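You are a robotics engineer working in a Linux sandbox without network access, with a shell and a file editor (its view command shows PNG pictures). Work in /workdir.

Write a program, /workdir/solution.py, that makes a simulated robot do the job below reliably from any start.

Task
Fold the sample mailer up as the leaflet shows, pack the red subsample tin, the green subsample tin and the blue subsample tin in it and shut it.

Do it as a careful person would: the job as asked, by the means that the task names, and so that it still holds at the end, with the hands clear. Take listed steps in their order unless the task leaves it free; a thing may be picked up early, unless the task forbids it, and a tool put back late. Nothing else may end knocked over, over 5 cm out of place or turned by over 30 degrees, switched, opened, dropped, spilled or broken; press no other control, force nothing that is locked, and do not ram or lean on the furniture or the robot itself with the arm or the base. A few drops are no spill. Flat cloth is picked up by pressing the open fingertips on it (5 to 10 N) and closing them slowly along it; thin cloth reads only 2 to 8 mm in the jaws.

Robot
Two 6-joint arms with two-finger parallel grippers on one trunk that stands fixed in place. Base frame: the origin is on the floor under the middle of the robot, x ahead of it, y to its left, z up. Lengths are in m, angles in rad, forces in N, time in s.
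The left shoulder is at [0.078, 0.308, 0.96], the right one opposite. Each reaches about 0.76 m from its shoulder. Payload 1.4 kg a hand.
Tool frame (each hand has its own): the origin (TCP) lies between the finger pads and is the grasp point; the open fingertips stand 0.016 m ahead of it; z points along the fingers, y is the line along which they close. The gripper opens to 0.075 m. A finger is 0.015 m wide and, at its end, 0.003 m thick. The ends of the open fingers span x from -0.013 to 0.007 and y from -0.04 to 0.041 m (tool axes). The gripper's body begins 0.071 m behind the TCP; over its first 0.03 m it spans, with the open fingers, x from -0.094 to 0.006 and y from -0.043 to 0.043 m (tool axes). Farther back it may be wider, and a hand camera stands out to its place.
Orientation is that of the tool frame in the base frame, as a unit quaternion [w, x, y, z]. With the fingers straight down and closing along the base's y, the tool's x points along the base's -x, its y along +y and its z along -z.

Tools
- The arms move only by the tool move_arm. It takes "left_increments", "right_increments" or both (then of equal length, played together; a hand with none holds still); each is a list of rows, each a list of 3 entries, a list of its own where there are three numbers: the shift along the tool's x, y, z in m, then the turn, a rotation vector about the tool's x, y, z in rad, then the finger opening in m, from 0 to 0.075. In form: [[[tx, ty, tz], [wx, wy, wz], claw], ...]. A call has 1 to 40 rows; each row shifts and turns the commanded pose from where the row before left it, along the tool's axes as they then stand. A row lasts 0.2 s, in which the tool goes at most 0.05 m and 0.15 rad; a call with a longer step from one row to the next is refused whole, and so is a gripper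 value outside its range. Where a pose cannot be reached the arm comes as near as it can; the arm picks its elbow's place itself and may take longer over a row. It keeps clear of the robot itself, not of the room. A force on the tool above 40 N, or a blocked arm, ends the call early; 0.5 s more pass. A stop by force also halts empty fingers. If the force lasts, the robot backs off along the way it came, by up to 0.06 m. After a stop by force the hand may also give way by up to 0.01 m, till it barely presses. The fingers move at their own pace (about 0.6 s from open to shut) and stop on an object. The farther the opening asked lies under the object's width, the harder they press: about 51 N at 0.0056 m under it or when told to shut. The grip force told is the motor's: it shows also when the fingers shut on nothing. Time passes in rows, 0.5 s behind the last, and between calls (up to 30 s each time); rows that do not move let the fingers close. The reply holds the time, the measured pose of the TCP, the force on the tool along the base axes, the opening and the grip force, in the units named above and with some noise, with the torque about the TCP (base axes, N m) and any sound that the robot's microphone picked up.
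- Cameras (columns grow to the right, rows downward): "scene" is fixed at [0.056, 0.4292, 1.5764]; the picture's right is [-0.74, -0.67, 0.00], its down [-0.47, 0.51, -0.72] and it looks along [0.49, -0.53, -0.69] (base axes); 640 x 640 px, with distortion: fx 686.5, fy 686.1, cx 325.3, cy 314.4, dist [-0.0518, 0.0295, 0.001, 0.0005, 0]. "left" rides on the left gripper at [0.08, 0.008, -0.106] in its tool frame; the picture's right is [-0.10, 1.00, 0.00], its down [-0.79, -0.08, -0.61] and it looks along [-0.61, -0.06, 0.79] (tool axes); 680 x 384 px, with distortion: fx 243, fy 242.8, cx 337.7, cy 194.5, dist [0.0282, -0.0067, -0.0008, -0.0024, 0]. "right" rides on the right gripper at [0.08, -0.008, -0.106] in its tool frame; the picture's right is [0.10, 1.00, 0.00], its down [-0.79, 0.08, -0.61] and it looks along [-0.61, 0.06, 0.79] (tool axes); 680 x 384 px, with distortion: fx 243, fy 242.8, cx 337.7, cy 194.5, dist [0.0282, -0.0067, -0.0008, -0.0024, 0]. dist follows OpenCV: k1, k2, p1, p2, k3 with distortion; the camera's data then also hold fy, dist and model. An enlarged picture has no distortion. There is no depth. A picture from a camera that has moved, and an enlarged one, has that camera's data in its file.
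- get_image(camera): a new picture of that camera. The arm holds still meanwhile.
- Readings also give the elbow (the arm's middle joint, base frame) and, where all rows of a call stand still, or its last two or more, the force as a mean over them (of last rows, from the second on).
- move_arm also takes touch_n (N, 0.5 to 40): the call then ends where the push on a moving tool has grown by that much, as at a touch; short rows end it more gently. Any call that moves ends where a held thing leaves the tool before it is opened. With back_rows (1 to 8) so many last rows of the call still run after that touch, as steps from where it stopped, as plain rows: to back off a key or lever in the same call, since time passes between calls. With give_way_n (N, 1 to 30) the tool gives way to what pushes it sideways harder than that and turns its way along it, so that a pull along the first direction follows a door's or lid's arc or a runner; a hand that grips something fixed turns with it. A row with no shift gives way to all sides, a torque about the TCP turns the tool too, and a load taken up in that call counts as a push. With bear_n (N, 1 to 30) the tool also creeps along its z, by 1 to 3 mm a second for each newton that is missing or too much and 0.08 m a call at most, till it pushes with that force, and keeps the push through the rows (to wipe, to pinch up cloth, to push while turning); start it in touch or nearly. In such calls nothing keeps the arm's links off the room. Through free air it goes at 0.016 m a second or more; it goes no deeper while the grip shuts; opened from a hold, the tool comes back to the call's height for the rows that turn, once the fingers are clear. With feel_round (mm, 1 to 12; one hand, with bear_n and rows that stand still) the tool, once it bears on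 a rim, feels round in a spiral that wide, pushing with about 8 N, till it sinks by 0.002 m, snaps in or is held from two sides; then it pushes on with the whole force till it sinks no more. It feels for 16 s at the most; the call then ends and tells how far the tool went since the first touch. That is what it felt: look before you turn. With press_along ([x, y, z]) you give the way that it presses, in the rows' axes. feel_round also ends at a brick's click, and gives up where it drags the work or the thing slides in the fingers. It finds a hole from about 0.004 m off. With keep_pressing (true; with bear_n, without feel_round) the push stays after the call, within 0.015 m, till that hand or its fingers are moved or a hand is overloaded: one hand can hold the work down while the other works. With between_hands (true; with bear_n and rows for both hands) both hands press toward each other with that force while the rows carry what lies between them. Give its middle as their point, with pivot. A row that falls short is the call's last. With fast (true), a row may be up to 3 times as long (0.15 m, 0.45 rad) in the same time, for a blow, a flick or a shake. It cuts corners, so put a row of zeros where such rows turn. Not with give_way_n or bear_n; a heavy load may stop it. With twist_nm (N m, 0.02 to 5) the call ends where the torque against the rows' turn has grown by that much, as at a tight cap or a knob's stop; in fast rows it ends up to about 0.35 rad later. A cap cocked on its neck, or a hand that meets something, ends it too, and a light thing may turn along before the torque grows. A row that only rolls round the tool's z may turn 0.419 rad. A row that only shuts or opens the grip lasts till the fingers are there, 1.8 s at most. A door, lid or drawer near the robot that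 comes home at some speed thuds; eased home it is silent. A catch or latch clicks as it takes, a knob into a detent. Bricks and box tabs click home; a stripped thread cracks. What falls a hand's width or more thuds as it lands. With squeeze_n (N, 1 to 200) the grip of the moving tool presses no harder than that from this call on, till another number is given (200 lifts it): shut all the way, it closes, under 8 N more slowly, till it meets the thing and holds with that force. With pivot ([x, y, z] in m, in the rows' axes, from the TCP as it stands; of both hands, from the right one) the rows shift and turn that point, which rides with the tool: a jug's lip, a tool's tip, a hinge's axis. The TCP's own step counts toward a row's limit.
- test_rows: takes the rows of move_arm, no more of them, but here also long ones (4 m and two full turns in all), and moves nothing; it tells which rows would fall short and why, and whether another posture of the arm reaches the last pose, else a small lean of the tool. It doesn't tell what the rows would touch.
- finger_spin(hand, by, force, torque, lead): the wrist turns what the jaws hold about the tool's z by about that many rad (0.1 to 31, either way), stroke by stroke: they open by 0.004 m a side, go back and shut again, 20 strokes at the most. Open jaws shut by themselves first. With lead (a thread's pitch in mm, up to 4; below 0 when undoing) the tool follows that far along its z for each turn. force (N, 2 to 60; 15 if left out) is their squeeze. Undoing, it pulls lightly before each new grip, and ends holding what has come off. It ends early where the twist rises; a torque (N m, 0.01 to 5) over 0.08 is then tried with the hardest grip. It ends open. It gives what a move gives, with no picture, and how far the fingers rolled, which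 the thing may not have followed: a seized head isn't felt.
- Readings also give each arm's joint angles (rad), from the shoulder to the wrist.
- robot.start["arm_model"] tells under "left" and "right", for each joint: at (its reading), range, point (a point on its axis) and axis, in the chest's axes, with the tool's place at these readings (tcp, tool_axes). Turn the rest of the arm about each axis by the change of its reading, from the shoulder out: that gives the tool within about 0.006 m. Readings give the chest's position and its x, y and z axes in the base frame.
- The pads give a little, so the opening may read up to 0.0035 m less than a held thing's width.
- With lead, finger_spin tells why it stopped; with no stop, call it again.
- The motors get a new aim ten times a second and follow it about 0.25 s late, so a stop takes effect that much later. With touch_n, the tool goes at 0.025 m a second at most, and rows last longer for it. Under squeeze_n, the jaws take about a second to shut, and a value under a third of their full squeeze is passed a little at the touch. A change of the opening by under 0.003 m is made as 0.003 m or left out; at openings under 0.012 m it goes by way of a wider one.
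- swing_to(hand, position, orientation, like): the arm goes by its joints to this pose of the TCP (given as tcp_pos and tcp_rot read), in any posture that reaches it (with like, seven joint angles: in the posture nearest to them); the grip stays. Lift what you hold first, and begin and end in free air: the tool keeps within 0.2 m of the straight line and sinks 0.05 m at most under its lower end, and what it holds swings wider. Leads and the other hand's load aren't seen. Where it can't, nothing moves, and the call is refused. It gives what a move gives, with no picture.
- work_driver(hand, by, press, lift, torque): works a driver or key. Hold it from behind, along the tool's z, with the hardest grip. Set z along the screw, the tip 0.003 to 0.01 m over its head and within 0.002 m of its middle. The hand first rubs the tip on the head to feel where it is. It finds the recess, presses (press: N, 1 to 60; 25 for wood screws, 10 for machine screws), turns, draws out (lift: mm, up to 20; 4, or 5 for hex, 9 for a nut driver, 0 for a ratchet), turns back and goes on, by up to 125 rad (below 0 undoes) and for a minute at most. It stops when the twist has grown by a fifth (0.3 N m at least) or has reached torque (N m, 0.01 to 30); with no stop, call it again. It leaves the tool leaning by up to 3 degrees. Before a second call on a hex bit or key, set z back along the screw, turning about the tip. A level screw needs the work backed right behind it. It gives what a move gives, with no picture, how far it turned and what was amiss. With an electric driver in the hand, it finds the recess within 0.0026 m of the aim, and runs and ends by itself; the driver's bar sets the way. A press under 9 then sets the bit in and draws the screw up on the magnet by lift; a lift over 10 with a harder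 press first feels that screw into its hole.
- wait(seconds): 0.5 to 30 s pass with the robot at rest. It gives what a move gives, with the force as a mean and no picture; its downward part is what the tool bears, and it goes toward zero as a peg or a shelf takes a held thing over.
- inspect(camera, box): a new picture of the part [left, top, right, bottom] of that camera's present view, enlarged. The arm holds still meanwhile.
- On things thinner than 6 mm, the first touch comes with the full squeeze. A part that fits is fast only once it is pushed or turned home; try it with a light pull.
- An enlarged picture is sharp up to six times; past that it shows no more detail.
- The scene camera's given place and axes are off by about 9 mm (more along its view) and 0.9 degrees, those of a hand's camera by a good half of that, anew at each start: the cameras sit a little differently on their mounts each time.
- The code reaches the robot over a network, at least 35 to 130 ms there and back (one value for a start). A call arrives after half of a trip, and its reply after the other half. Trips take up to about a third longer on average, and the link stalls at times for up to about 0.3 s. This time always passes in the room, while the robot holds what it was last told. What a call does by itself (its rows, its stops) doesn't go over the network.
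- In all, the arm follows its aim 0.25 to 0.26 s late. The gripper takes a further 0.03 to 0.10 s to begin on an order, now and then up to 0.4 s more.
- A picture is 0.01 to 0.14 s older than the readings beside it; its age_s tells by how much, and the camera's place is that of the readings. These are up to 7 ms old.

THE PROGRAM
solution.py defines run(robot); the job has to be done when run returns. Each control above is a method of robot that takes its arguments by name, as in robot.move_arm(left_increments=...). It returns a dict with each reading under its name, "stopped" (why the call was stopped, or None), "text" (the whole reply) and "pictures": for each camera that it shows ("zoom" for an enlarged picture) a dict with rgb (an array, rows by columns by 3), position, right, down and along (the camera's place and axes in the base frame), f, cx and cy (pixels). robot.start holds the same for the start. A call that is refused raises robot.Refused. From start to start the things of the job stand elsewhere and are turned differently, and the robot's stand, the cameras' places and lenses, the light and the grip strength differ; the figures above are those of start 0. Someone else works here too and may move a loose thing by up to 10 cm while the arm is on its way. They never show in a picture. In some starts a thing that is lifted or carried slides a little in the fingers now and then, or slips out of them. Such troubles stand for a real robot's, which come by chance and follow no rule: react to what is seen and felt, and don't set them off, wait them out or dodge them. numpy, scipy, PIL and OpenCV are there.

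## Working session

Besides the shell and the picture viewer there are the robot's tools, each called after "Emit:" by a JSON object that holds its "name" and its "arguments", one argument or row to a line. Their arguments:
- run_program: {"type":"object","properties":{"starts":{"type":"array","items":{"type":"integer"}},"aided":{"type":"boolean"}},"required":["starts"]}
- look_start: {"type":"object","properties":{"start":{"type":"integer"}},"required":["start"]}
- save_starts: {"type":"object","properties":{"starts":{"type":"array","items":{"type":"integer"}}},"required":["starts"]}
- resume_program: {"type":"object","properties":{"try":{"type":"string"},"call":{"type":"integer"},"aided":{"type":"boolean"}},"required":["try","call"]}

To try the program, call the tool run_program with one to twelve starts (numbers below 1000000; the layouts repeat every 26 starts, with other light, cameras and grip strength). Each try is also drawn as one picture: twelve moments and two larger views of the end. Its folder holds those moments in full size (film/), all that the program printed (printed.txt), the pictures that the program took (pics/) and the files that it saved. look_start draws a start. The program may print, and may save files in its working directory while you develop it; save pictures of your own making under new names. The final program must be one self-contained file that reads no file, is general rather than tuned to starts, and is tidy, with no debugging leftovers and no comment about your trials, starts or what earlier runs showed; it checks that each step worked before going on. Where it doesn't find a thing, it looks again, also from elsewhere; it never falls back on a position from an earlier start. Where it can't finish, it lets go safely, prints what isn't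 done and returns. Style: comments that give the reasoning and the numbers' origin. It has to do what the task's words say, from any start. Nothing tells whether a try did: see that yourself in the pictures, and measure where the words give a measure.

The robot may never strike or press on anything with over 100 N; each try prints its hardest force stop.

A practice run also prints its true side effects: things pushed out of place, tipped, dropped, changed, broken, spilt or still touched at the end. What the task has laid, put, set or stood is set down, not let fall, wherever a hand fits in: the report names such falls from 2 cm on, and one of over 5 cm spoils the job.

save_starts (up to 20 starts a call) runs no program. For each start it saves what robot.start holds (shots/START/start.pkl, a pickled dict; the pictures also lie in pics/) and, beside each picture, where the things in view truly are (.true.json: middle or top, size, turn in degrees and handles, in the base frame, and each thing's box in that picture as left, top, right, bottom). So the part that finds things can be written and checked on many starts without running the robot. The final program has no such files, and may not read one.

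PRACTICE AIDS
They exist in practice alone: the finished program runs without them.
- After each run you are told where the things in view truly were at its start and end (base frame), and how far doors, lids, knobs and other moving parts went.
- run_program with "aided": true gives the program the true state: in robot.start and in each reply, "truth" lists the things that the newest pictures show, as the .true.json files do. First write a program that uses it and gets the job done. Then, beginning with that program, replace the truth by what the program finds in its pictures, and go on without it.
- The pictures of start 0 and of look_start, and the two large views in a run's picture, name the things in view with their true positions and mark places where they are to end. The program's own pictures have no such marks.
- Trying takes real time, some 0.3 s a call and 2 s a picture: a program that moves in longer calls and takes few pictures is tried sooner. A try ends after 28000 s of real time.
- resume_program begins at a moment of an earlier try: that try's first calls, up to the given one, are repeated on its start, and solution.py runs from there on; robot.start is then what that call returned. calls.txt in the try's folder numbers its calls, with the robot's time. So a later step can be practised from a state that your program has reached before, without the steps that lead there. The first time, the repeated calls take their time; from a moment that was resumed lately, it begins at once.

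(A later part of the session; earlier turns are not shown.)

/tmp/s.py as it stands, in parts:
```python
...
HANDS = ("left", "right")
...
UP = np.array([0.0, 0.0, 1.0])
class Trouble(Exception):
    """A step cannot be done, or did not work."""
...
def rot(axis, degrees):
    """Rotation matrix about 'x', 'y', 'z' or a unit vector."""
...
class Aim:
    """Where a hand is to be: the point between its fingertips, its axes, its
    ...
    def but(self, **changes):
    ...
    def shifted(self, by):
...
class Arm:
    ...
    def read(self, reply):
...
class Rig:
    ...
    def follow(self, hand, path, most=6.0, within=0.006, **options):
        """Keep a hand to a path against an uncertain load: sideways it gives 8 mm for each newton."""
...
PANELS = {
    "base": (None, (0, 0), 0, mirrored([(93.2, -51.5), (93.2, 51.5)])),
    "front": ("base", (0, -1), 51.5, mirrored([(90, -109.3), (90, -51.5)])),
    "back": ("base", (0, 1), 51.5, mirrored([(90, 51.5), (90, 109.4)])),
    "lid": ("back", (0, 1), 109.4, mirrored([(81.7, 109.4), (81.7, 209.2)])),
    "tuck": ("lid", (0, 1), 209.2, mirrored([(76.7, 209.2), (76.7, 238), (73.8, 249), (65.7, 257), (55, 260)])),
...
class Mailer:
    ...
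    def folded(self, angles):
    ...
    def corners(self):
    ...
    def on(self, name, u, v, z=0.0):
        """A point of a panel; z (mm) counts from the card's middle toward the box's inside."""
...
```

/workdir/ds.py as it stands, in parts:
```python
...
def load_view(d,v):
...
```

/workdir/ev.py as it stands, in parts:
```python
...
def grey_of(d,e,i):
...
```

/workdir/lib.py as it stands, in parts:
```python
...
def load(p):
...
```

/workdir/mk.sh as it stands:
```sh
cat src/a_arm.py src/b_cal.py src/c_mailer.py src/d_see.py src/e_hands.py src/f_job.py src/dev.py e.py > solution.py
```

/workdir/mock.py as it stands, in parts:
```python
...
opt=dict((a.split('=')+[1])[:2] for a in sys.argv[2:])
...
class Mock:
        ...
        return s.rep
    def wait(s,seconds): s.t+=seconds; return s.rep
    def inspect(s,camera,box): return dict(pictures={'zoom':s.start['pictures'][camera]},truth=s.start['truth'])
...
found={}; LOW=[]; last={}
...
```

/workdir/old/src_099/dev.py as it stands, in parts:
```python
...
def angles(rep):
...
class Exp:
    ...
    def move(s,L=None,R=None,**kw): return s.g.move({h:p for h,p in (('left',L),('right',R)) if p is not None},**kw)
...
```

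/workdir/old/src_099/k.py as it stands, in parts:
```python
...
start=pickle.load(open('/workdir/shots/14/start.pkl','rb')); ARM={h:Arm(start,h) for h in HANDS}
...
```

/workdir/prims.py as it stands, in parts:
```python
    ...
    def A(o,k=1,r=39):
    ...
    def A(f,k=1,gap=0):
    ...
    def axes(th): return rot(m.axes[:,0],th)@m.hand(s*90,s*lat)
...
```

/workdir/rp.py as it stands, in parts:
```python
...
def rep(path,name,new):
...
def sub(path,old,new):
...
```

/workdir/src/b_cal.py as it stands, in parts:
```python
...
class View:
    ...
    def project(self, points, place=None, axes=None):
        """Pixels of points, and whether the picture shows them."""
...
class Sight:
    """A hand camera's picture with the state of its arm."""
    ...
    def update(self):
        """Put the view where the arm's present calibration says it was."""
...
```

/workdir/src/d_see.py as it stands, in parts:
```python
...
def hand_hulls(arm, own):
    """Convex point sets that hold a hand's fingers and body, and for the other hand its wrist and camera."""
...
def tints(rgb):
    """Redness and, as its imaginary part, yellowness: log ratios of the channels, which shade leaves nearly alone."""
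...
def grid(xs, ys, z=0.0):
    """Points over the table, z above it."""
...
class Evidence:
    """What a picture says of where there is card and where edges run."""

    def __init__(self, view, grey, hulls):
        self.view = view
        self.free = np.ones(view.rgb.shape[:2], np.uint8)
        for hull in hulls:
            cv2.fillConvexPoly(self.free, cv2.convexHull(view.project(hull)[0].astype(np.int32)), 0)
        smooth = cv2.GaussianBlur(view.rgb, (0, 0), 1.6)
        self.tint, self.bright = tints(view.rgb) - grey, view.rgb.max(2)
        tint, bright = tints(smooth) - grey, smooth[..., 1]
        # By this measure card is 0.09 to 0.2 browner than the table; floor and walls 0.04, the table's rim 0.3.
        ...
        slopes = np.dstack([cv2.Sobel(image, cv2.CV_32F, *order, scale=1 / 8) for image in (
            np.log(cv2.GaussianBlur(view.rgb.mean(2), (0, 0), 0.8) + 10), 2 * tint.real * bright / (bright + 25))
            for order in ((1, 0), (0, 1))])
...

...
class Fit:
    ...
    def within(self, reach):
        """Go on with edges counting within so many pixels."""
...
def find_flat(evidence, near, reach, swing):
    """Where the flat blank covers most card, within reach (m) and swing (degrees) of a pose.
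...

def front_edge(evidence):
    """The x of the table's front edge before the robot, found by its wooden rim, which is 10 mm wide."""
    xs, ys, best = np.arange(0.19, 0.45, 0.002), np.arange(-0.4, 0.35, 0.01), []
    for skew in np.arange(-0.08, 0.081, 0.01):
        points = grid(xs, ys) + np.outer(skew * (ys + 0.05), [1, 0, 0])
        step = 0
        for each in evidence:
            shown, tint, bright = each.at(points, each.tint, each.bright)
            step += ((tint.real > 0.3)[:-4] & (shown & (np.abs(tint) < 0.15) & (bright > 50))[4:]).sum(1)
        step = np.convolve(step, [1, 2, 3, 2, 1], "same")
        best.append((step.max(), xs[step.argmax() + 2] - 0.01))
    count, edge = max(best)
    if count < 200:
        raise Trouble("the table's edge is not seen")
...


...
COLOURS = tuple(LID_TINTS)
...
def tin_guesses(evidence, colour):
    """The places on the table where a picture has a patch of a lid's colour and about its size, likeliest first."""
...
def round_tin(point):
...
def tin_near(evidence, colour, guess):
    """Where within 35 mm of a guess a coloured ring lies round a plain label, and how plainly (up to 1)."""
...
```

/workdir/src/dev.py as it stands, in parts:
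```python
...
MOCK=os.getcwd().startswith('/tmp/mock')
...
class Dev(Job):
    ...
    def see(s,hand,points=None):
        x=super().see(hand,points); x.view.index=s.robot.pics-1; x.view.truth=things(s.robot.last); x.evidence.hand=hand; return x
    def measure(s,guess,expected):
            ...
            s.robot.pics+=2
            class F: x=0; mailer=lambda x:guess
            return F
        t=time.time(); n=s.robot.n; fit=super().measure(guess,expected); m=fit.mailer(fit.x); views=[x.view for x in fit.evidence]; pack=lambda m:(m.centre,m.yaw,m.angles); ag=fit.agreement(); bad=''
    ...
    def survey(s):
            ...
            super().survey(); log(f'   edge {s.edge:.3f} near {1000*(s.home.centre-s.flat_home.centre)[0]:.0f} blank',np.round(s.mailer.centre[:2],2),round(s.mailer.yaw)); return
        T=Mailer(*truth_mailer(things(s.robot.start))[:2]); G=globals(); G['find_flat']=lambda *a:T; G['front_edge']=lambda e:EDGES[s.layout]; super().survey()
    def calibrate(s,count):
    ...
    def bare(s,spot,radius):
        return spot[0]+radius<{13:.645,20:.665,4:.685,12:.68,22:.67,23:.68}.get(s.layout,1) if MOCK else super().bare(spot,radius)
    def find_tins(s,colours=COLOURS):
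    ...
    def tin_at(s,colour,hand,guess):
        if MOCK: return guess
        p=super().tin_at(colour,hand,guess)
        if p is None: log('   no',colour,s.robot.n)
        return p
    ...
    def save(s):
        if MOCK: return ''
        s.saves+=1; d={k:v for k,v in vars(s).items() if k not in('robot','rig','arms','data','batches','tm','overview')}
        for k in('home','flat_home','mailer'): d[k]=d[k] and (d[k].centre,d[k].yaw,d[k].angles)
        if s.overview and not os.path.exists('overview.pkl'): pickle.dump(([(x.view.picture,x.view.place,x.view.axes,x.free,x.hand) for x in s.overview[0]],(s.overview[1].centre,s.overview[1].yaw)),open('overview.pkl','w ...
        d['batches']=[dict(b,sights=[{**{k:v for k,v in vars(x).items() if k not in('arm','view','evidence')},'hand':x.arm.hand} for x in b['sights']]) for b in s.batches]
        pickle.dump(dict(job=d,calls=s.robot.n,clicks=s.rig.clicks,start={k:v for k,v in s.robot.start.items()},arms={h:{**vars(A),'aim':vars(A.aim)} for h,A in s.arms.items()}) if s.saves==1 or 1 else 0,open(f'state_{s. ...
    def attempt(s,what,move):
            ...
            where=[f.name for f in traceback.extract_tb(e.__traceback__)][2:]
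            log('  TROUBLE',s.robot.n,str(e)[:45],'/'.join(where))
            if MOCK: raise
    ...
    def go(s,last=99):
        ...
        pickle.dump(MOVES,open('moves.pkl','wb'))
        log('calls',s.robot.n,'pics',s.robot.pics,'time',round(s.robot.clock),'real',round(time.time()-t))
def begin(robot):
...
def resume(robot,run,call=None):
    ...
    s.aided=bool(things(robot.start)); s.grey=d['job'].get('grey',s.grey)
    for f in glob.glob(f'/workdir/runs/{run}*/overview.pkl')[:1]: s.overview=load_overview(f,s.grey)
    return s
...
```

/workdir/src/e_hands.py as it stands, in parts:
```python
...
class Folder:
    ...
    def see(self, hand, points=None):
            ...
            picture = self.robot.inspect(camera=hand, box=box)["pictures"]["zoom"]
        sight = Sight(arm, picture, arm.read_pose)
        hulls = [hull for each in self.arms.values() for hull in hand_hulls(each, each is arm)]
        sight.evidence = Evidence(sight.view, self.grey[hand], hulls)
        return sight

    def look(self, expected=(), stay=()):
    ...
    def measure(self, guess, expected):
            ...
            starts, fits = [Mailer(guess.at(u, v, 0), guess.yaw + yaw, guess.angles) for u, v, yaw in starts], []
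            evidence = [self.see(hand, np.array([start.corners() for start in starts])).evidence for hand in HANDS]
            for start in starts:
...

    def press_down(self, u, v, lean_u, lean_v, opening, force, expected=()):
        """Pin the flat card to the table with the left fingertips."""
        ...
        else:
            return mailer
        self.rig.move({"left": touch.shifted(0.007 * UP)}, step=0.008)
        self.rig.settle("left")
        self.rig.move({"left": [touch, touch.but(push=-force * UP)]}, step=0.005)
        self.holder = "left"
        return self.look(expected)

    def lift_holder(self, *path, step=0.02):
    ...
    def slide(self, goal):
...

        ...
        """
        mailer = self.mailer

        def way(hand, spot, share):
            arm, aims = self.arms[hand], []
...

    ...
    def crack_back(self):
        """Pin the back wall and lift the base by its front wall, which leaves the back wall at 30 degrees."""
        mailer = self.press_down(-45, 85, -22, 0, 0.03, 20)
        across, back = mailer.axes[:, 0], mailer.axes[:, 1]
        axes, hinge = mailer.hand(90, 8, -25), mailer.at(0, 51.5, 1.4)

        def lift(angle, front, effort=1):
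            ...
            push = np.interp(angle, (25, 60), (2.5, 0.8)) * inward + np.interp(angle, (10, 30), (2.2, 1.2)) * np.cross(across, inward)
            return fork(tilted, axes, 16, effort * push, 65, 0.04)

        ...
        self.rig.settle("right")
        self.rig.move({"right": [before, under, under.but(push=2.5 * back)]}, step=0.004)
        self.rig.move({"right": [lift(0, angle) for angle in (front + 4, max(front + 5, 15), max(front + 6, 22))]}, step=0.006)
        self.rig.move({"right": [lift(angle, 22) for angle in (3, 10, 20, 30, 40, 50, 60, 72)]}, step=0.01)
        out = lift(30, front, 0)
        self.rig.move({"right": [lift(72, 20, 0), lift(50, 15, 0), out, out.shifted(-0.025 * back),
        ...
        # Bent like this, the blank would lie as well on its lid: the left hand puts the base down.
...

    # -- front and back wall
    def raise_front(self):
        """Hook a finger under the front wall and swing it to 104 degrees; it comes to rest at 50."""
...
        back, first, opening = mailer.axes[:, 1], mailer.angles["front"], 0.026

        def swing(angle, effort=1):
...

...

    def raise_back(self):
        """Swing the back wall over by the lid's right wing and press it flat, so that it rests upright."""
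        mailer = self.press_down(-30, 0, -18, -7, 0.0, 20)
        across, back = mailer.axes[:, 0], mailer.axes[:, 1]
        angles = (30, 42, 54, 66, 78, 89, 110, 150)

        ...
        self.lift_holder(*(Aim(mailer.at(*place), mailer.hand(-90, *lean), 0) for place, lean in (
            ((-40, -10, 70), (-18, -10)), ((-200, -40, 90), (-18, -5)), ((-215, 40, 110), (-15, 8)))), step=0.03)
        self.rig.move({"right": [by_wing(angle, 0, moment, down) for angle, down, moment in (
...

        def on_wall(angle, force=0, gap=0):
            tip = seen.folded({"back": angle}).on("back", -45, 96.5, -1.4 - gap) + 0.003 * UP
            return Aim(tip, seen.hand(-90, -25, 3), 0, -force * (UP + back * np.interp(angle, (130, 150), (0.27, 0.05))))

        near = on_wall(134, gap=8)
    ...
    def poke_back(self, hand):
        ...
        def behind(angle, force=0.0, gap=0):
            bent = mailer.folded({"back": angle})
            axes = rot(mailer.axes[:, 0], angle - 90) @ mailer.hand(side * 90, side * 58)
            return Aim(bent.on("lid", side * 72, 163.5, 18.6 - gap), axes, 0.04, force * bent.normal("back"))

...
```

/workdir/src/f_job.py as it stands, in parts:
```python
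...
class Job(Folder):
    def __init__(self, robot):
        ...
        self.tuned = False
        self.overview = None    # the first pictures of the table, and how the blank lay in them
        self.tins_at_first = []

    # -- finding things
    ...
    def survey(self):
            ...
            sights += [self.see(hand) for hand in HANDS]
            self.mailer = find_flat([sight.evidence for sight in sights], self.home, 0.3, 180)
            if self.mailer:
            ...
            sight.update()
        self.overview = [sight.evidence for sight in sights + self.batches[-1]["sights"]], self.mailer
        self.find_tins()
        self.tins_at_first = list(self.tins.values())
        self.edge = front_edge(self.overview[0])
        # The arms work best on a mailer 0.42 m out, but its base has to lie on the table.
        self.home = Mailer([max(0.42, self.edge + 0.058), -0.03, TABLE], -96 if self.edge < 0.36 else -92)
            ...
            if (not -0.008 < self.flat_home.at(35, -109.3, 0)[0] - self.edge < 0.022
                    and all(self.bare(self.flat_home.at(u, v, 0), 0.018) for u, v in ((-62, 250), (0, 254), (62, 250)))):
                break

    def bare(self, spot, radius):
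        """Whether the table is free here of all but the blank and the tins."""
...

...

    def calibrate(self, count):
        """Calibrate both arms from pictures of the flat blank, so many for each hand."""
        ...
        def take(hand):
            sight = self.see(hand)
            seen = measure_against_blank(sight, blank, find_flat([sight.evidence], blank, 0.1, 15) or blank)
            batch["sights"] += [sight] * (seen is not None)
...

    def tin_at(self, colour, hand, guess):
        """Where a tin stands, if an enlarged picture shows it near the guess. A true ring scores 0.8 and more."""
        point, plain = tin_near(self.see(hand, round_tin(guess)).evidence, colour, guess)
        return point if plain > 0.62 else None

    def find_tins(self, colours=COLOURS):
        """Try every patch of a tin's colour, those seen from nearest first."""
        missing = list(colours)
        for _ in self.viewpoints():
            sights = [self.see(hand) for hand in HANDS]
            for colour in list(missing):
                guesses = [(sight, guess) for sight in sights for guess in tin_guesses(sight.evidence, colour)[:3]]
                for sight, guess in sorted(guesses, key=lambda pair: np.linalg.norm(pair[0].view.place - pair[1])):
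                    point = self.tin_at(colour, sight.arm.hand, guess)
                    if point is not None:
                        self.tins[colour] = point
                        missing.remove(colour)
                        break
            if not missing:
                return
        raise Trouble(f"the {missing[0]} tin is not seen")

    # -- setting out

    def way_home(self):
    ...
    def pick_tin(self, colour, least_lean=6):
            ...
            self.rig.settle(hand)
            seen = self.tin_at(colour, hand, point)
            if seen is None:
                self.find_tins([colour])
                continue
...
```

```bash
cd /workdir && sed -n 1,125p src/b_cal.py; cat ev.py | head -30; cat k.py
```

```text
# ---------------------------------------------------------------- pictures

class View:
    """A picture with its camera's place and axes (columns: right, down, along)."""

    def __init__(self, picture):
        self.picture = picture
        self.rgb = cv2.GaussianBlur(picture["rgb"].astype(np.float32), (0, 0), 0.7)
        self.place = np.array(picture["position"], float)
        self.axes = Rotation.from_matrix(np.array([picture[k] for k in ("right", "down", "along")]).T).as_matrix()

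    def project(self, points, place=None, axes=None):
        """Pixels of points, and whether the picture shows them."""
        pic = self.picture
        local = (points - (self.place if place is None else place)) @ (self.axes if axes is None else axes)
        depth = np.maximum(local[..., 2], 0.2 * np.linalg.norm(local, axis=-1))     # what lies behind goes far aside
        x, y = local[..., 0] / depth, local[..., 1] / depth
        if "dist" in pic:
            k1, k2, p1, p2, k3 = pic["dist"]
            r2 = np.minimum(x * x + y * y, 3)       # the lens model holds to the picture's corners only
            gain = 1 + r2 * (k1 + r2 * (k2 + r2 * k3))
            x, y = x * gain + 2 * p1 * x * y + p2 * (r2 + 2 * x * x), y * gain + p1 * (r2 + 2 * y * y) + 2 * p2 * x * y
        pixels = np.stack([pic["cx"] + pic["f"] * x, pic["cy"] + pic.get("fy", pic["f"]) * y], -1)
        return pixels, ((pixels > 3) & (pixels < np.array(self.rgb.shape[1::-1]) - 4)).all(-1)

    def rays(self, pixels):
        """The directions in which pixels look, scaled to a depth of 1."""
        pic = self.picture
        lens = np.array([[pic["f"], 0, pic["cx"]], [0, pic.get("fy", pic["f"]), pic["cy"]], [0, 0, 1]])
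        flat = cv2.undistortPoints(np.r_[pixels, [[0.0, 0.0]]][:, None], lens, np.array(pic.get("dist", [0.0] * 4)))
        return np.c_[flat[:-1, 0], np.ones(len(pixels))] @ self.axes.T

    def box_round(self, points):
        """The part of the picture, of its own shape and at least a fifth as wide, that frames these points."""
        size = np.array(self.rgb.shape[1::-1])
        pixels = np.clip(self.project(points.reshape(-1, 3))[0], 0, size)
        first, last = pixels.min(0), pixels.max(0)
        half = np.clip(((last - first) / size).max() + 0.04, 0.2, 0.99) * size / 2
        middle = np.clip((first + last) / 2, half, size - 1 - half)
        return np.r_[middle - half, middle + half].astype(int).tolist()

    def sample(self, pixels):
        pixels = pixels.astype(np.float32)
        return cv2.remap(self.rgb, pixels[..., 0], pixels[..., 1], cv2.INTER_LINEAR, borderMode=cv2.BORDER_REPLICATE)


# Straight cut edges of the flat blank's right half (mm), card on their left hand.
FLAT_EDGES = [[(10.7, -109.3), (90, -109.3)],
              [(91, -107.3), (112.5, -105.7), (136.7, -91.5), (136.7, -58.5)],
              [(137, -52.7), (151.8, -52.7)], [(153, -48.5), (213.7, -46), (213.7, -10)],
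              [(213.7, 10), (213.7, 46), (153, 48.5)], [(151.8, 52.7), (137, 52.7)],
              [(136.7, 58.5), (136.7, 91.5), (112.5, 105.7), (100, 106.6)],
              [(106.4, 123.6), (115.4, 132.1), (130.2, 154.2), (130.2, 185.7), (83, 201.7)],
              [(76.7, 210), (76.7, 238)], [(55, 260), (0, 260)],
              [(84, -11), (84, 11)], [(88.7, 11), (88.7, -11)]]
CARD = 0.0028       # thickness of the card (m)


def edge_points(lines, spacing=4.0):
    """Points along polylines and their mirror images, with the outward normals (mm)."""
    points, normals = [], []
    for line in lines:
        for a, b in zip(np.array(line[:-1], float), np.array(line[1:], float)):
            length, along = np.linalg.norm(b - a), unit(b - a)
            count = max(1, int((length - 3) / spacing))
            for share in (np.arange(count) + 0.5) / count:
                points.append(a + along * (1.5 + share * (length - 3)))
                normals.append((along[1], -along[0]))
    return [np.r_[a, np.array(a) * [-1, 1]] for a in (points, normals)]


def locate_camera(view, centre, yaw, guess):
    """Correct a camera's pose until the flat blank's edges lie on those in its picture.

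    Returns the shift and turn, their information matrix and the count of edge points that agree.
    """
    points, normals = edge_points(FLAT_EDGES)
    frame = rot("z", yaw)
    points = np.c_[points / 1000, np.full(len(points), CARD)] @ frame.T + centre
    normals = np.c_[normals, np.zeros(len(normals))] @ frame.T
    x = guess.copy()
    prior = np.diag(np.r_[[0.02] * 3, [0.08] * 3] ** -2.0)

    def shown(where, x):
        return view.project(where, view.place + x[:3], turn(x[3:]) @ view.axes)

    for reach in (24, 16, 10, 6, 4, 3, 3):
        # Where the cut face shows, the edge is as vague as that face is wide.
        sight = view.place + x[:3] - points
        face = np.clip((sight * normals).sum(1) / sight[:, 2], 0, 9)
        where = points - np.outer(face > 0, UP * CARD / 2)
        pixels, good = shown(where, x)
        tangent = unit(shown(where + 1e-4 * np.cross(UP, normals), x)[0] - pixels + 1e-12)
        across = tangent[:, ::-1] * [1, -1]
        scale = ((shown(where + 1e-3 * normals, x)[0] - pixels) * across).sum(1)
        across *= np.sign(scale)[:, None]
        offsets = np.arange(-reach - 2, reach + 2.01, 0.5)
        colour = view.sample(pixels[:, None] + offsets[:, None] * across[:, None])
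        bright, brown = colour.sum(2), colour[..., 0] - colour[..., 2]
        hand = (bright < 150) & (brown < 0.07 * bright + 3)
        hand = cv2.dilate(hand.astype(np.uint8), np.ones((1, 11))) > 0
        fall = (brown[:, :-4] - brown[:, 4:]) * ~hand[:, 2:-2] * (brown > 0.1 * bright)[:, :-4]
        fall = fall * np.exp(-0.5 * (offsets[2:-2] / (1.2 * reach)) ** 2)
        peak, each = fall[:, 1:-1].argmax(1) + 1, np.arange(len(fall))
        a, b, c = (fall[each, peak + i] for i in (-1, 0, 1))
        found = offsets[2:-2][peak] + 0.25 * (a - c) / np.minimum(a - 2 * b + c, -1e-6)
        good &= (b > 10) & (b >= a) & (b >= c)
        jacobian = np.stack([((shown(where, x + d)[0] - pixels) * across).sum(1) for d in np.eye(6) * 1e-5], 1) / 1e-5
        sigma = np.hypot(0.3, 0.7 * face * np.abs(scale))
        coarse, change = reach / 4 * (reach > 3), np.zeros(6)
        for _ in range(8):
            miss = found - jacobian @ change
            weight = 0.3 * good / (sigma ** 2 + coarse ** 2 / 2) / (1 + (miss / np.hypot(2 * sigma, coarse)) ** 2) ** 2
            information = jacobian.T @ (jacobian * weight[:, None])
            change = np.linalg.solve(information + prior, jacobian.T @ (weight * found) - prior @ x)
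        x += change
    return x, information + prior, int((good & (np.abs(found - jacobian @ change) < 2.5 * sigma)).sum())


class Sight:
    """A hand camera's picture with the state of its arm."""

    def __init__(self, arm, picture, read_pose):
"""python3 ev.py runs [sel=a:b] [show=call,..] [noise]"""
import sys,time,os
os.environ['OPENBLAS_NUM_THREADS']='1'
exec(open('/workdir/ds.py').read()); cv2.setNumThreads(1)
opt=dict((a.split('=')+[1])[:2] for a in sys.argv[2:])
class H: pass
GREY={}
def grey_of(d,e,i):
    if (d,i) not in GREY:
        run=d
        for dd,ee in entries(os.path.basename(d),'blank'):
            GREY[d,i]=table_tint([load_view(dd,ee['views'][i])])
        if (d,i) not in GREY: GREY[d,i]=grey_of([x for x,_ in entries('1??_'+d.split('_')[-1],'blank')][-1],e,i)
    return GREY[d,i]
def evidence(d,e):
    hs={}
    for h,(tip,ax,w) in e['hands'].items(): hs[h]=H(); hs[h].tip,hs[h].axes,hs[h].width=tip,ax,w
    return [Evidence(load_view(d,v),grey_of(d,e,i),[x for h in HANDS for x in hand_hulls(hs[h],h==HANDS[i])]) for i,v in enumerate(e['views'][:2])]
def fixed_of(e): return [f'{h} {p}' for h in e['latched'] for p in ('outer','top','inner','front ear','back ear')]
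def draw(E,m,W,slips):
    out=[]
    for x,eye in zip(E,slips):
        im=(255*(x.view.picture['rgb']/255.)**0.7*(0.75+0.25*x.free[...,None])).astype(np.uint8); sh=Shape(m); ix,_,w,_,f=x.edges(sh,eye,np.linspace(-1.5,1.5,5)); f=f.max(0)
        for p,ff in zip(x.view.project(sh.points[ix],eye)[0],f): cv2.circle(im,tuple(p.round().astype(int)),1,(0,255,0) if ff>.35 else (255,0,60),-1)
        out.append(cv2.resize(im,(W,W*384//680),interpolation=cv2.INTER_AREA))
    return np.hstack(out)
def one(de):
    d,e=de; t=time.time(); E=evidence(d,e); g=Mailer(*e['guess']); T=Mailer(*e['truth'])
    if 'noise' in opt:
        r=np.random.default_rng(e['call']); g=Mailer(g.at(*r.normal(0,float(opt['noise']),2),0),g.yaw+r.normal(0,float(opt['noise'])/4),{k:v+(r.normal(0,2) if k not in fixed_of(e) else 0) for k,v in g.angles.items()})
import pickle,json,os,numpy as np
exec(''.join(open(f'/workdir/src/{n}.py').read() for n in ('a_arm','b_cal','c_mailer','d_see','e_hands','f_job','dev'))); exec(open('/workdir/geo.py').read())
def shot(n):
    st=pickle.load(open(f'/workdir/shots/{n}/start.pkl','rb')); st['truth']=json.load(open(f'/workdir/shots/{n}/pics/000_scene.true.json'))['things']; return st
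```

```bash
cd /workdir && sed -n 125,250p src/b_cal.py; ls runs/121_start39/pics/*.png | sed -n 18,28p | tr '\n' ' '; python3 mont.py '*zoom' 4 330 0,4 121_start39
```

```text
    def __init__(self, arm, picture, read_pose):
        self.arm, self.q = arm, arm.q_read + arm.bend(arm.q_read) - arm.cal[:6]
        self.view, (tcp, axes) = View(picture), read_pose
        self.mount = axes.T @ (self.view.place - tcp) - [0, 0, TIP], axes.T @ self.view.axes
        self.update()

    def update(self):
        """Put the view where the arm's present calibration says it was."""
        cal = self.arm.cal
        self.tip, axes = self.arm.place(self.q + cal[:6])
        self.view.place = self.tip + axes @ (self.mount[0] + cal[6:9])
        self.view.axes = axes @ turn(cal[9:12]) @ self.mount[1]


def calibration_slopes(arm, q, mount):
    """How the camera's pose, taken about the fingertips, changes with the 18 calibration values."""
    tcp, axes, jacobian, _ = arm.chain(q)
    slopes = np.zeros((6, 18))
    slopes[:, :6] = jacobian
    slopes[:3, :6] -= skew(TIP * axes[:, 2]) @ jacobian[3:]
    slopes[:3, 6:9] = slopes[3:, 9:12] = axes
    slopes[:3, 9:12] = skew(axes @ mount) @ axes
    slopes[:3, 12:15] = slopes[3:, 15:] = np.eye(3)
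    slopes[:3, 15:] = -skew(tcp + TIP * axes[:, 2] - arm.foot)
    return slopes


POSE_NOISE = np.r_[[0.0005] * 3, [0.0017] * 3]      # what the arm model leaves unexplained (m, rad)


def calibrate(arms, batches):
    """Fit both arms' calibration and the blank's poses to camera poses measured against the blank.

    Each batch is a dict of the blank's centre and yaw while it lay still, and the sights of it.
    """
    size = 36 + 3 * len(batches)
    prior = np.r_[CAL_SPREAD, CAL_SPREAD, [0.05, 0.05, 0.2] * len(batches)] ** -2.0
    for _ in range(6):
        normal = np.diag(prior)
        right_side = -prior * np.r_[arms["left"].cal, arms["right"].cal, np.zeros(size - 36)]
        for number, batch in enumerate(batches):
            frame = rot("z", batch["yaw"])
            for sight in batch["sights"]:
                sight.update()
                arm, lever = sight.arm, sight.tip - sight.view.place
                spin = rotvec(frame @ sight.seen[1] @ sight.view.axes.T)
                miss = np.r_[frame @ sight.seen[0] + batch["centre"] - sight.view.place + np.cross(spin, lever), spin]
                slopes = np.zeros((6, size))
                first = 18 * HANDS.index(arm.hand)
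                slopes[:, first:first + 18] = calibration_slopes(arm, sight.q + arm.cal[:6], sight.mount[0])
                first = 36 + 3 * number
                slopes[0, first] = slopes[1, first + 1] = slopes[5, first + 2] = -1
                slopes[:3, first + 2] = -np.cross(UP, sight.tip - batch["centre"])
                carry = np.block([[np.eye(3), -skew(lever)], [np.zeros((3, 3)), np.eye(3)]])
                weight = np.linalg.inv(carry @ sight.spread @ carry.T + np.diag(POSE_NOISE ** 2))
                sight.miss = math.sqrt(miss @ weight @ miss / 6)
                weight /= 1 + (sight.miss / 3) ** 2
                normal += slopes.T @ weight @ slopes
                right_side += slopes.T @ weight @ miss
        change = np.linalg.solve(normal, right_side)
        arms["left"].cal += change[:18]
        arms["right"].cal += change[18:36]
        for batch, (dx, dy, spin) in zip(batches, change[36:].reshape(-1, 3)):
            batch["centre"] = batch["centre"] + [dx, dy, 0]
            batch["yaw"] += math.degrees(spin)
    for arm in arms.values():
        arm.tip, arm.axes = arm.place(arm.q_read + arm.bend(arm.q_read))
        arm.aim = Aim(*arm.place(arm.q + arm.bend(arm.q)), arm.aim.opening)


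def measure_against_blank(sight, blank, rough):
    """Measure where a camera is against the flat blank, which it seems to see at the rough pose.

    Returns where the blank lies if the camera is as reckoned, or None if its outline is not found.
    """
    view, spin = sight.view, rot("z", blank.yaw - rough.yaw)
    guess = np.r_[blank.centre + spin @ (view.place - rough.centre) - view.place, rotvec(spin)]
    # What seems a shift of the blank is as likely a tilt of the camera.
    ray = rough.at(*MIDDLE) - view.place
    guesses = guess, np.r_[0, 0, 0, np.cross(unit(ray), unit(blank.at(*MIDDLE) - view.place))], np.zeros(6)
    x, information, count = max((locate_camera(view, blank.centre, blank.yaw, guess) for guess in guesses),
                                key=lambda fit: fit[2])
    if count < 70:
        return None
    sight.seen = blank.axes.T @ (view.place + x[:3] - blank.centre), blank.axes.T @ turn(x[3:]) @ view.axes
    sight.spread = np.linalg.inv(information)
    return view.place - view.axes @ sight.seen[1].T @ sight.seen[0]


CAMERA_AT = np.array([0.08, 0, -0.122])     # the hand camera, from the fingertips, in tool axes (m)
CAMERA_LOOKS = np.array([-0.61, 0, 0.79])


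def calibration_aims(arm, target, count, taken, lowest):
    """Poses that look at the target and between them tell most about the arm's calibration."""
    random = np.random.default_rng(len(taken))
    candidates = []
    for _ in range(600):
        axes = (rot("x", arm.side * random.uniform(-10, 45)) @ rot("y", random.uniform(-35, 25))
                @ rot("z", arm.side * random.uniform(-50, 120)) @ DOWN)
        looks = axes @ CAMERA_LOOKS
        if looks[2] > -0.5:
            continue
        camera = target + np.r_[random.uniform(-0.09, 0.09, 2), 0] - looks * random.uniform(0.2, 0.36)
        aim = Aim(camera - axes @ CAMERA_AT, axes, 0.0)
        # Stay ahead of the robot's own shelf, above the tins and on this arm's side.
        if not (TABLE + lowest < aim.tip[2] < TABLE + lowest + 0.1 and camera[2] > TABLE + 0.1
                and camera[0] > 0.25 and aim.tip[0] > 0.25 and arm.side * aim.tip[1] < 0.08
                and max(camera[1], aim.tip[1]) < 0.34):
            continue
        try:
            q = arm.posture(aim, arm.q, 0.12, lean=0.5)
        except OutOfReach:
            continue
        candidates.append((aim, q, calibration_slopes(arm, q, CAMERA_AT) / POSE_NOISE[:, None]))
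        if len(candidates) == 60:
            break
    known = np.diag(CAL_SPREAD ** -2.0)
    for q in taken:
        slopes = calibration_slopes(arm, q, CAMERA_AT) / POSE_NOISE[:, None]
        known += slopes.T @ slopes
    chosen = []
    while candidates and len(chosen) < count:
        chosen.append(candidates.pop(int(np.argmax([np.linalg.slogdet(known + s.T @ s)[1] for _, _, s in candidates]))))
        known += chosen[-1][2].T @ chosen[-1][2]
    return [aim for aim, q, _ in sorted(chosen, key=lambda candidate: arm.side * -candidate[1][5])]
runs/121_start39/pics/035_left.png runs/121_start39/pics/036_right.png runs/121_start39/pics/038_left.png runs/121_start39/pics/039_right.png runs/121_start39/pics/040_zoom.png runs/121_start39/pics/041_zoom.png runs/121_start39/pics/042_zoom.png runs/121_start39/pics/048_zoom.png runs/121_start39/pics/062_left.png runs/121_start39/pics/063_right.png runs/121_start39/pics/064_zoom.png runs/121_start39 4
```

View /workdir/v/m.png

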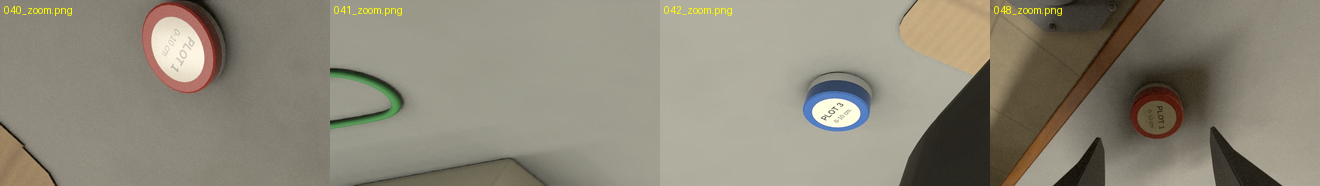

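```bash
cd /workdir && mkdir -p old/src_121 && cp src/*.py old/src_121/ && python3 - <<'E'
from rp import sub,rep
B='src/b_cal.py'; D='src/d_see.py'; H='src/e_hands.py'; J='src/f_job.py'; V='src/dev.py'
# lean pictures
sub(B,"""        self.picture = picture
        self.rgb = cv2.GaussianBlur(picture["rgb"].astype(np.float32), (0, 0), 0.7)
""","""        self.picture, self.size = picture, np.array(picture["rgb"].shape[1::-1])
""")
sub(B,"(pixels < np.array(self.rgb.shape[1::-1]) - 4)","(pixels < self.size - 4)")
sub(B,"""        size = np.array(self.rgb.shape[1::-1])
        pixels = np.clip(self.project(points.reshape(-1, 3))[0], 0, size)
        first, last = pixels.min(0), pixels.max(0)
        half = np.clip(((last - first) / size).max() + 0.04, 0.2, 0.99) * size / 2
        middle = np.clip((first + last) / 2, half, size - 1 - half)
""","""        pixels = np.clip(self.project(points.reshape(-1, 3))[0], 0, self.size)
        first, last = pixels.min(0), pixels.max(0)
        half = np.clip(((last - first) / self.size).max() + 0.04, 0.2, 0.99) * self.size / 2
        middle = np.clip((first + last) / 2, half, self.size - 1 - half)
""")
sub(B,"""    def sample(self, pixels):
        pixels = pixels.astype(np.float32)
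        return cv2.remap(self.rgb, pixels""","""    def colours(self):
        \"\"\"The picture with its grain smoothed away.\"\"\"
        return cv2.GaussianBlur(self.picture["rgb"].astype(np.float32), (0, 0), 0.7)

    def sample(self, pixels):
        pixels = pixels.astype(np.float32)
        return cv2.remap(self.colours(), pixels""")
sub(B,"""    def __init__(self, arm, picture, read_pose):
""","""    def __init__(self, arm, picture, read_pose, hulls=()):
""")
sub(B,"""axes.T @ self.view.axes
        self.update()
""","""axes.T @ self.view.axes
        self.update()
        self.free = np.ones(self.view.size[::-1], np.uint8)     # where these convex hulls hide nothing
        for hull in hulls:
            cv2.fillConvexPoly(self.free, cv2.convexHull(self.view.project(hull)[0].astype(np.int32)), 0)
""")
sub(D,"""    def __init__(self, view, grey, hulls):
        self.view = view
        self.free = np.ones(view.rgb.shape[:2], np.uint8)
        for hull in hulls:
            cv2.fillConvexPoly(self.free, cv2.convexHull(view.project(hull)[0].astype(np.int32)), 0)
        smooth = cv2.GaussianBlur(view.rgb, (0, 0), 1.6)
        self.tint, self.bright = tints(view.rgb) - grey, view.rgb.max(2)
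""","""    def __init__(self, view, free, grey):
        self.view, self.free, rgb = view, free, view.colours()
        smooth = cv2.GaussianBlur(rgb, (0, 0), 1.6)
        self.tint, self.bright = tints(rgb) - grey, rgb.max(2)
""")
sub(D,"cv2.GaussianBlur(view.rgb.mean(2),","cv2.GaussianBlur(rgb.mean(2),")
rep(D,'front_edge','''
def front_edge(evidence):
    """The x of the table's front edge before the robot, found by its wooden rim, which is 10 mm wide."""
    xs, ys, counts = np.arange(0.19, 0.45, 0.002), np.arange(-0.4, 0.35, 0.01), 0
    lines = np.array([grid(xs, ys) + np.outer(slant * (ys + 0.05), [1, 0, 0]) for slant in np.arange(-0.08, 0.081, 0.01)])
    for each in evidence:
        shown, tint, bright = each.at(lines, each.tint, each.bright)
        counts += ((tint.real > 0.3)[:, :-4] & (shown & (np.abs(tint) < 0.15) & (bright > 50))[:, 4:]).sum(2)
    counts = np.array([np.convolve(row, [1, 2, 3, 2, 1], "same") for row in counts])
    if counts.max() < 200:
        raise Trouble("the table's edge is not seen")
    return xs[counts.max(0).argmax() + 2] - 0.01
''')
rep(D,'is_bare','''
class TableMap:
    """The table as the first pictures showed it, leaving out what the blank and the tins then covered."""

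    def __init__(self, evidence, blank, tins):
        points = grid(np.arange(0.2, 0.8, 0.005), np.arange(-0.62, 0.47, 0.005))
        flat = blank.flat("base", points)
        covered = np.any([within(outline, flat, -9) for *_, outline in PANELS.values()]
                         + [np.linalg.norm(points - tin, axis=-1) < 0.045 for tin in tins], 0)
        self.points = points[~covered]
        self.layers = [each.at(self.points, each.tint, each.bright) for each in evidence]

    def bare(self, spot, radius):
        """Whether some picture shows nothing but plain table round a spot."""
        near = np.linalg.norm(self.points - spot, axis=1) <= radius
        return not near.any() or any(
            shown[near].all() and np.abs(tint[near]).max() < 0.13 and bright[near].min() > max(50, 0.72 * bright[near].max())
            for shown, tint, bright in self.layers)
''')
sub(H,"""        sight = Sight(arm, picture, arm.read_pose)
        hulls = [hull for each in self.arms.values() for hull in hand_hulls(each, each is arm)]
        sight.evidence = Evidence(sight.view, self.grey[hand], hulls)
        return sight
""","""        return Sight(arm, picture, arm.read_pose, [hull for each in self.arms.values() for hull in hand_hulls(each, each is arm)])

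    def evidence(self, sight):
        return Evidence(sight.view, sight.free, self.grey[sight.arm.hand])
""")
sub(H,"[self.see(hand, np.array([start.corners() for start in starts])).evidence for hand in HANDS]","[self.evidence(self.see(hand, np.array([start.corners() for start in starts]))) for hand in HANDS]")
sub(J,"""        self.overview = None    # the first pictures of the table, and how the blank lay in them
        self.tins_at_first = []
""","""        self.table = None       # what else stands on the table
""")
sub(J,"find_flat([sight.evidence for sight in sights], self.home","find_flat(map(self.evidence, sights), self.home")
sub(J,"""        self.overview = [sight.evidence for sight in sights + self.batches[-1]["sights"]], self.mailer
        self.find_tins()
        self.tins_at_first = list(self.tins.values())
        self.edge = front_edge(self.overview[0])
""","""        sights += self.batches[-1]["sights"]
        self.find_tins()
        self.table = TableMap(map(self.evidence, sights), self.mailer, self.tins.values())
        self.edge = front_edge(map(self.evidence, sights))
""")
s=open(J).read(); a=s.index("    def bare(self"); b=s.index("    def calibrate(self"); s=s[:a]+s[b:]; s=s.replace("self.bare(","self.table.bare(")
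a=s.index("    def tin_at("); b=s.index("    # -- setting out")
s=s[:a]+'''    def tin_at(self, colour, hand, guess):
        """Where an enlarged picture shows a tin near the guess, and how surely. A whole ring scores 0.8
        and more. A part of one, which a loop of cord may be too, counts as much where the tin was expected."""
        point, plain = tin_near(self.evidence(self.see(hand, round_tin(guess))), colour, guess)
        return plain + 0.18 * (colour in self.tins and np.linalg.norm(point - self.tins[colour]) < 0.03), point

    def find_tins(self, colours=COLOURS):
        """Try every patch of a tin's colour, those seen from nearest first."""
        best = {colour: (0, None) for colour in colours}
        for _ in self.viewpoints():
            seen = {hand: self.evidence(self.see(hand)) for hand in HANDS}
            for colour in colours:
                guesses = [(hand, guess) for hand in HANDS for guess in tin_guesses(seen[hand], colour)[:3]]
                for hand, guess in sorted(guesses, key=lambda pair: np.linalg.norm(seen[pair[0]].view.place - pair[1])):
                    if best[colour][0] < 0.8:
                        best[colour] = max(best[colour], self.tin_at(colour, hand, guess), key=lambda found: found[0])
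            if min(sure for sure, _ in best.values()) >= 0.8:
                break
        for colour, (sure, point) in best.items():
            if sure < 0.62:
                raise Trouble(f"the {colour} tin is not seen")
            self.tins[colour] = point

'''+s[b:]
open(J,'w').write(s)
sub(J,"find_flat([sight.evidence], blank","find_flat([self.evidence(sight)], blank")
sub(J,"""            seen = self.tin_at(colour, hand, point)
            if seen is None:
""","""            sure, seen = self.tin_at(colour, hand, point)
            if sure < 0.8:
""")
# the blank's walls
sub(H,"def press_down(self, u, v, lean_u, lean_v, opening, force, expected=()):","def press_down(self, u, v, lean_u, lean_v, opening, force):")
sub(H,"""        else:
            return mailer
        self.rig.move({"left": touch.shifted(0.007""","""        else:
            return
        self.rig.move({"left": touch.shifted(0.007""")
sub(H,"""        self.holder = "left"
        return self.look(expected)
""","""        self.holder = "left"
""")
sub(H,"""        mailer = self.press_down(-45, 85, -22, 0, 0.03, 20)
        across""","""        mailer = self.mailer
        self.press_down(-45, 85, -22, 0, 0.03, 20)
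        across""")
sub(H,"return fork(tilted, axes, 16, effort * push, 65, 0.04)","return fork(tilted, axes, 19, effort * push, 65, 0.04)")
sub(H,"""        self.rig.move({"right": [before, under, under.but(push=2.5 * back)]}, step=0.004)
        self.rig.move({"right": [lift(0, angle) for angle in (front + 4, max(front + 5, 15), max(front + 6, 22))]}, step=0.006)
        self.rig.move({"right": [lift(angle, 22) for angle in (3, 10, 20, 30, 40, 50, 60, 72)]}, step=0.01)
""","""        self.rig.move({"right": [before, under]}, step=0.004)
        path = [under.but(push=2 * back), lift(0, max(front + 5, 15)), lift(3, max(front + 6, 22))]
        self.rig.follow("right", path + [lift(angle, 22) for angle in (10, 20, 30, 40, 50, 60, 73)], most=2.5, within=0.005, step=0.008)
        self.robot.wait(seconds=2)
""")
sub(H,"""        self.press_down(-40, 25, -27, 0, 0.036, 22, {"back": 26, "front": 10})
""","""        self.press_down(-40, 25, -27, 0, 0.036, 22)
        self.look({"back": 26, "front": 10})
""")
sub(H,"""        mailer = self.press_down(-40, 25, -27, 0, 0.036, 22)
        back,""","""        mailer = self.mailer
        self.press_down(-40, 25, -27, 0, 0.036, 22)
        back,""")
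sub(H,"""        mailer = self.press_down(-30, 0, -18, -7, 0.0, 20)
""","""        self.press_down(-30, -2, -18, -11, 0.0, 20)
        mailer = self.look()
""")
sub(H,"((-40, -10, 70), (-18, -10))","((-40, -12, 70), (-18, -11))")
sub(H,"""            tip = seen.folded({"back": angle}).on("back", -45, 96.5, -1.4 - gap) + 0.003 * UP
            return Aim(tip, seen.hand(-90, -25, 3), 0, -force * (UP + back * np.interp(angle, (130, 150), (0.27, 0.05))))
""","""            # Pressed straight down, the fingertips would slide down the wall's slope to the crease.
            tip = seen.folded({"back": angle}).on("back", -45, 96.5, -1.4 - gap) + 0.003 * UP
            return Aim(tip, seen.hand(-90, -25, 3), 0, -force * UP - min(0.4 * force, 3.4) * back)
""")
sub(H,"axes = rot(mailer.axes[:, 0], angle - 90) @ mailer.hand(side * 90, side * 58)","axes = rot(mailer.axes[:, 0], max(angle, 84) - 90) @ mailer.hand(side * 90, side * 58)")
# dev
sub(V,"x.view.truth=things(s.robot.last); x.evidence.hand=hand; return x","x.view.truth=things(s.robot.last); return x")
sub(V,"G['front_edge']=lambda e:EDGES[s.layout];","G['front_edge']=lambda e:EDGES[s.layout]; G['TableMap']=lambda *a:s;")
sub(V,"if MOCK else super().bare(spot,radius)","")
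sub(V,"""        if MOCK: return guess
        p=super().tin_at(colour,hand,guess)
        if p is None: log('   no',colour,s.robot.n)""","""        if MOCK: return 1,guess
        p=super().tin_at(colour,hand,guess)
        if p[0]<.85: log('   no',colour,s.robot.n,f'{p[0]:.2f}')""")
sub(V,"'tm','overview')}","'tm','table')}")
s=open(V).read(); a=s.index("        if s.overview and not"); b=s.index("        d['batches']=")
s=s[:a]+"        if s.table and not os.path.exists('table.pkl'): pickle.dump(vars(s.table),open('table.pkl','wb'))\n"+s[b:]
s=s.replace("k not in('arm','view','evidence')","k not in('arm','view','free')")
a=s.index("    for f in glob.glob(f'/workdir/runs/{run}*/overview"); s=s[:a]+"""    for f in glob.glob(f'/workdir/runs/{run}*/table.pkl')[:1]: s.table=TableMap.__new__(TableMap); vars(s.table).update(pickle.load(open(f,'rb')))
    return s
"""
s=s.replace("log('calls',s.robot.n,","import resource; log('MB',resource.getrusage(0).ru_maxrss//1000,'calls',s.robot.n,")
s=s.replace("log('  TROUBLE',s.robot.n,str(e)[:45],","log('  TROUBLE',s.robot.n,str(e)[:45],*[A.width for A in s.arms.values() if 'tin' in str(e)],")
s=s.replace("""            class F: x=0; mailer=lambda x:guess
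""","""            guess=s.robot._r.noisy(s,guess,expected)
            class F: x=0; mailer=lambda x:guess
""")
open(V,'w').write(s)
sub('mock.py',"    def wait(s,seconds)","""    def noisy(s,j,g,expected):
        if 'n' not in opt or j.stage<2: return g
        r=np.random.default_rng([int(opt['n']),s.n,j.layout]); h=j.flat_home if j.stage<4 else j.home; k=1 if j.holder else 1.6
        if j.stage<4 and j.holder and not expected: return g
        a={n:g.angles[n]+r.uniform(-5,5) for n in expected if not any(n.startswith(x) and 'wing' not in n for x in j.latched)}
        if j.stage in(4,5) and 'back' not in expected: a['back']=r.uniform(68,92)
        if j.stage in(9,) and 'lid' not in expected: a['lid']=r.uniform(-24,-12)
        return G['Mailer'](h.at(*(k*r.uniform(-11,11,2)),0),h.yaw+k*r.uniform(-1,1)*(7 if j.stage<4 else 3),{**g.angles,**a})
    def wait(s,seconds)""")
sub('ev.py',"return [Evidence(load_view(d,v),grey_of(d,e,i),[x for h in HANDS for x in hand_hulls(hs[h],h==HANDS[i])]) for i,v in enumerate(e['views'][:2])]","""out=[]
    for i,v in enumerate(e['views'][:2]):
        V=load_view(d,v); free=np.ones(V.size[::-1],np.uint8)
        for hull in [x for h in HANDS for x in hand_hulls(hs[h],h==HANDS[i])]: cv2.fillConvexPoly(free,cv2.convexHull(V.project(hull)[0].astype(np.int32)),0)
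        out.append(Evidence(V,free,grey_of(d,e,i)))
    return out""")
E
grep -n "\.rgb\|\.evidence\b[^(]" src/*.py | cut -c1-140; sh mk.sh; python3 mock.py all | grep -v " ok " | cut -c1-150; python3 mock.py all n=1 | grep -v " ok \|lean [1-5]$" | cut -c1-190; cat ds.py; sed -n 31,60p ev.py
```

```text
src/d_see.py:154:        self.evidence, self.guess = evidence, guess
src/d_see.py:168:        return [evidence.view.place + slip / 1000 for evidence, slip in zip(self.evidence, x[len(self.unit):].reshape(-1, 3
src/d_see.py:172:        return (sum(evidence.score(shape, eye, self.reach) for evidence, eye in zip(self.evidence, self.eyes(x)))
src/d_see.py:207:        for number, (evidence, eye) in enumerate(zip(self.evidence, self.eyes(x))):
src/d_see.py:246:        edges = [evidence.edges(shape, eye, offsets) for evidence, eye in zip(self.evidence, self.eyes(self.x))]
src/dev.py:83:        t=time.time(); n=s.robot.n; fit=super().measure(guess,expected); m=fit.mailer(fit.x); views=[x.view for x in fit.evide
src/f_job.py:42:            self.mailer = find_flat(map(self.evidence, sights), self.home, 0.3, 180)
src/f_job.py:52:        self.table = TableMap(map(self.evidence, sights), self.mailer, self.tins.values())
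src/f_job.py:53:        self.edge = front_edge(map(self.evidence, sights))
    crack_back>press_down/travel:l lean 2
    crack_back>crack_back/press_down:l lean 1
    crack_back>press_down/travel:l lean 1
    raise_back>raise_back:r lean 5
    crack_back>press_down/travel:l lean 1
    raise_back>raise_back:r lean 2
# dataset access for the perception
exec(open('/workdir/k.py').read())
from PIL import Image
_F={}
def files(d):
    if d not in _F: _F[d]=sorted((f for f in glob.glob(d+'/pics/*.png') if not f.split('/')[-1].startswith('000_')),key=lambda p:int(p.split('/')[-1].split('_')[0]))
    return _F[d]
def load_view(d,v):
    f=files(d)[v[0]]; J=json.load(open(f[:-3]+'json')); J['rgb']=np.array(Image.open(f).convert('RGB')); V=View(J); V.place,V.axes=v[1],v[2]; V.file=f; return V
def entries(pat,kind='look'):
    for d in sorted(sum([glob.glob('/workdir/runs/'+p+'*') for p in pat.split(',')],[])):
        if os.path.exists(d+'/data.pkl'):
            for e in pickle.load(open(d+'/data.pkl','rb')):
                if e['kind']==kind: yield d,e
    return np.hstack(out)
def one(de):
    d,e=de; t=time.time(); E=evidence(d,e); g=Mailer(*e['guess']); T=Mailer(*e['truth'])
    if 'noise' in opt:
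        r=np.random.default_rng(e['call']); g=Mailer(g.at(*r.normal(0,float(opt['noise']),2),0),g.yaw+r.normal(0,float(opt['noise'])/4),{k:v+(r.normal(0,2) if k not in fixed_of(e) else 0) for k,v in g.angles.items()})
    F=Fit(E,g,e['expected'],fixed_of(e)); F.run(); m=F.mailer(F.x); x0=F.x; ag=F.agreement(); p=T.flat('base',m.centre)
    err={k:m.angles[k]-T.angles[k] for k in e['seen'] if k not in fixed_of(e)}; un={k:m.angles[k] for k in F.names if k not in e['seen'] and (k in e['expected'] or abs(m.angles[k]-g.angles[k])>6)}
    x=F.x.copy(); x[:2]=g.flat('base',T.centre)[:2]; x[2]=wrap(T.yaw-g.yaw); x[len(F.unit):]=0
    for k in err: x[3+F.names.index(k)]=T.angles[k]-g.angles[k]
    top=F.top; F.x=x; F.within(1.5); F.refine(3,3,2,2); ts=F.top-top; F.x=x0
    return dict(ag=ag,run=d[-11:].lstrip('/s'),call=e['call'],pose=np.r_[p[:2],wrap(m.yaw-T.yaw)],err=err,un=un,t=time.time()-t,ts=ts,tilt=e['tilt'],posed=e['posed'],T=T.angles,img=draw(E,m,int(opt.get('w',680)),F.eyes(F.x)) if 'show' in opt else None)
if __name__=='__main__':
    D=[(d,e) for d,e in entries(sys.argv[1]) if 'hands' in e and (e['tilt'] or 0)<8]
    if 'show' in opt: D=[x for x in D if x[1]['call'] in eval(opt['show']+',')]
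    if 'sel' in opt: D=eval('D['+opt['sel']+']')
    from multiprocessing import Pool
    R=Pool(2).map(one,D,1); lim=float(opt.get('lim',7))
    for r in R:
        bad={k:v for k,v in r['err'].items() if abs(v)>lim}
        if bad or 'show' in opt or 'all' in opt or r['posed'] and (np.abs(r['pose'])>[4,4,1.6]).any():
            print(r['run'],r['call'],np.round(r['pose'],1),f"t{r['tilt']}"*bool(r['tilt']),' '.join(f"{LONG[k]}{r['T'][k]:.0f}{v:+.0f}" for k,v in bad.items()),'|',' '.join(f'{LONG[k]}={v:.0f}' for k,v in r['un'].items()),f"ts{r['ts']:.0f} ag{r['ag']:.2f}")
    P=np.array([r['pose'] for r in R if r['posed']]); print(len(R),'pose',P.mean(0).round(1),P.std(0).round(1),'time',round(np.mean([r['t'] for r in R]),1))
    print(' '.join(f"{LONG[k]}{np.median(x):+.1f}±{np.percentile(np.abs(x),90):.0f}" for k in PANELS for x in [[r['err'][k] for r in R if k in r['err']]] if x))
    print('agreement',[(r['call'],float(round(r['ag'],2))) for r in sorted(R,key=lambda r:r['ag'])[:8]],np.median([r['ag'] for r in R]).round(2))
    if 'show' in opt: Image.fromarray(np.vstack([r['img'] for r in R])).save('v/m.png')
```

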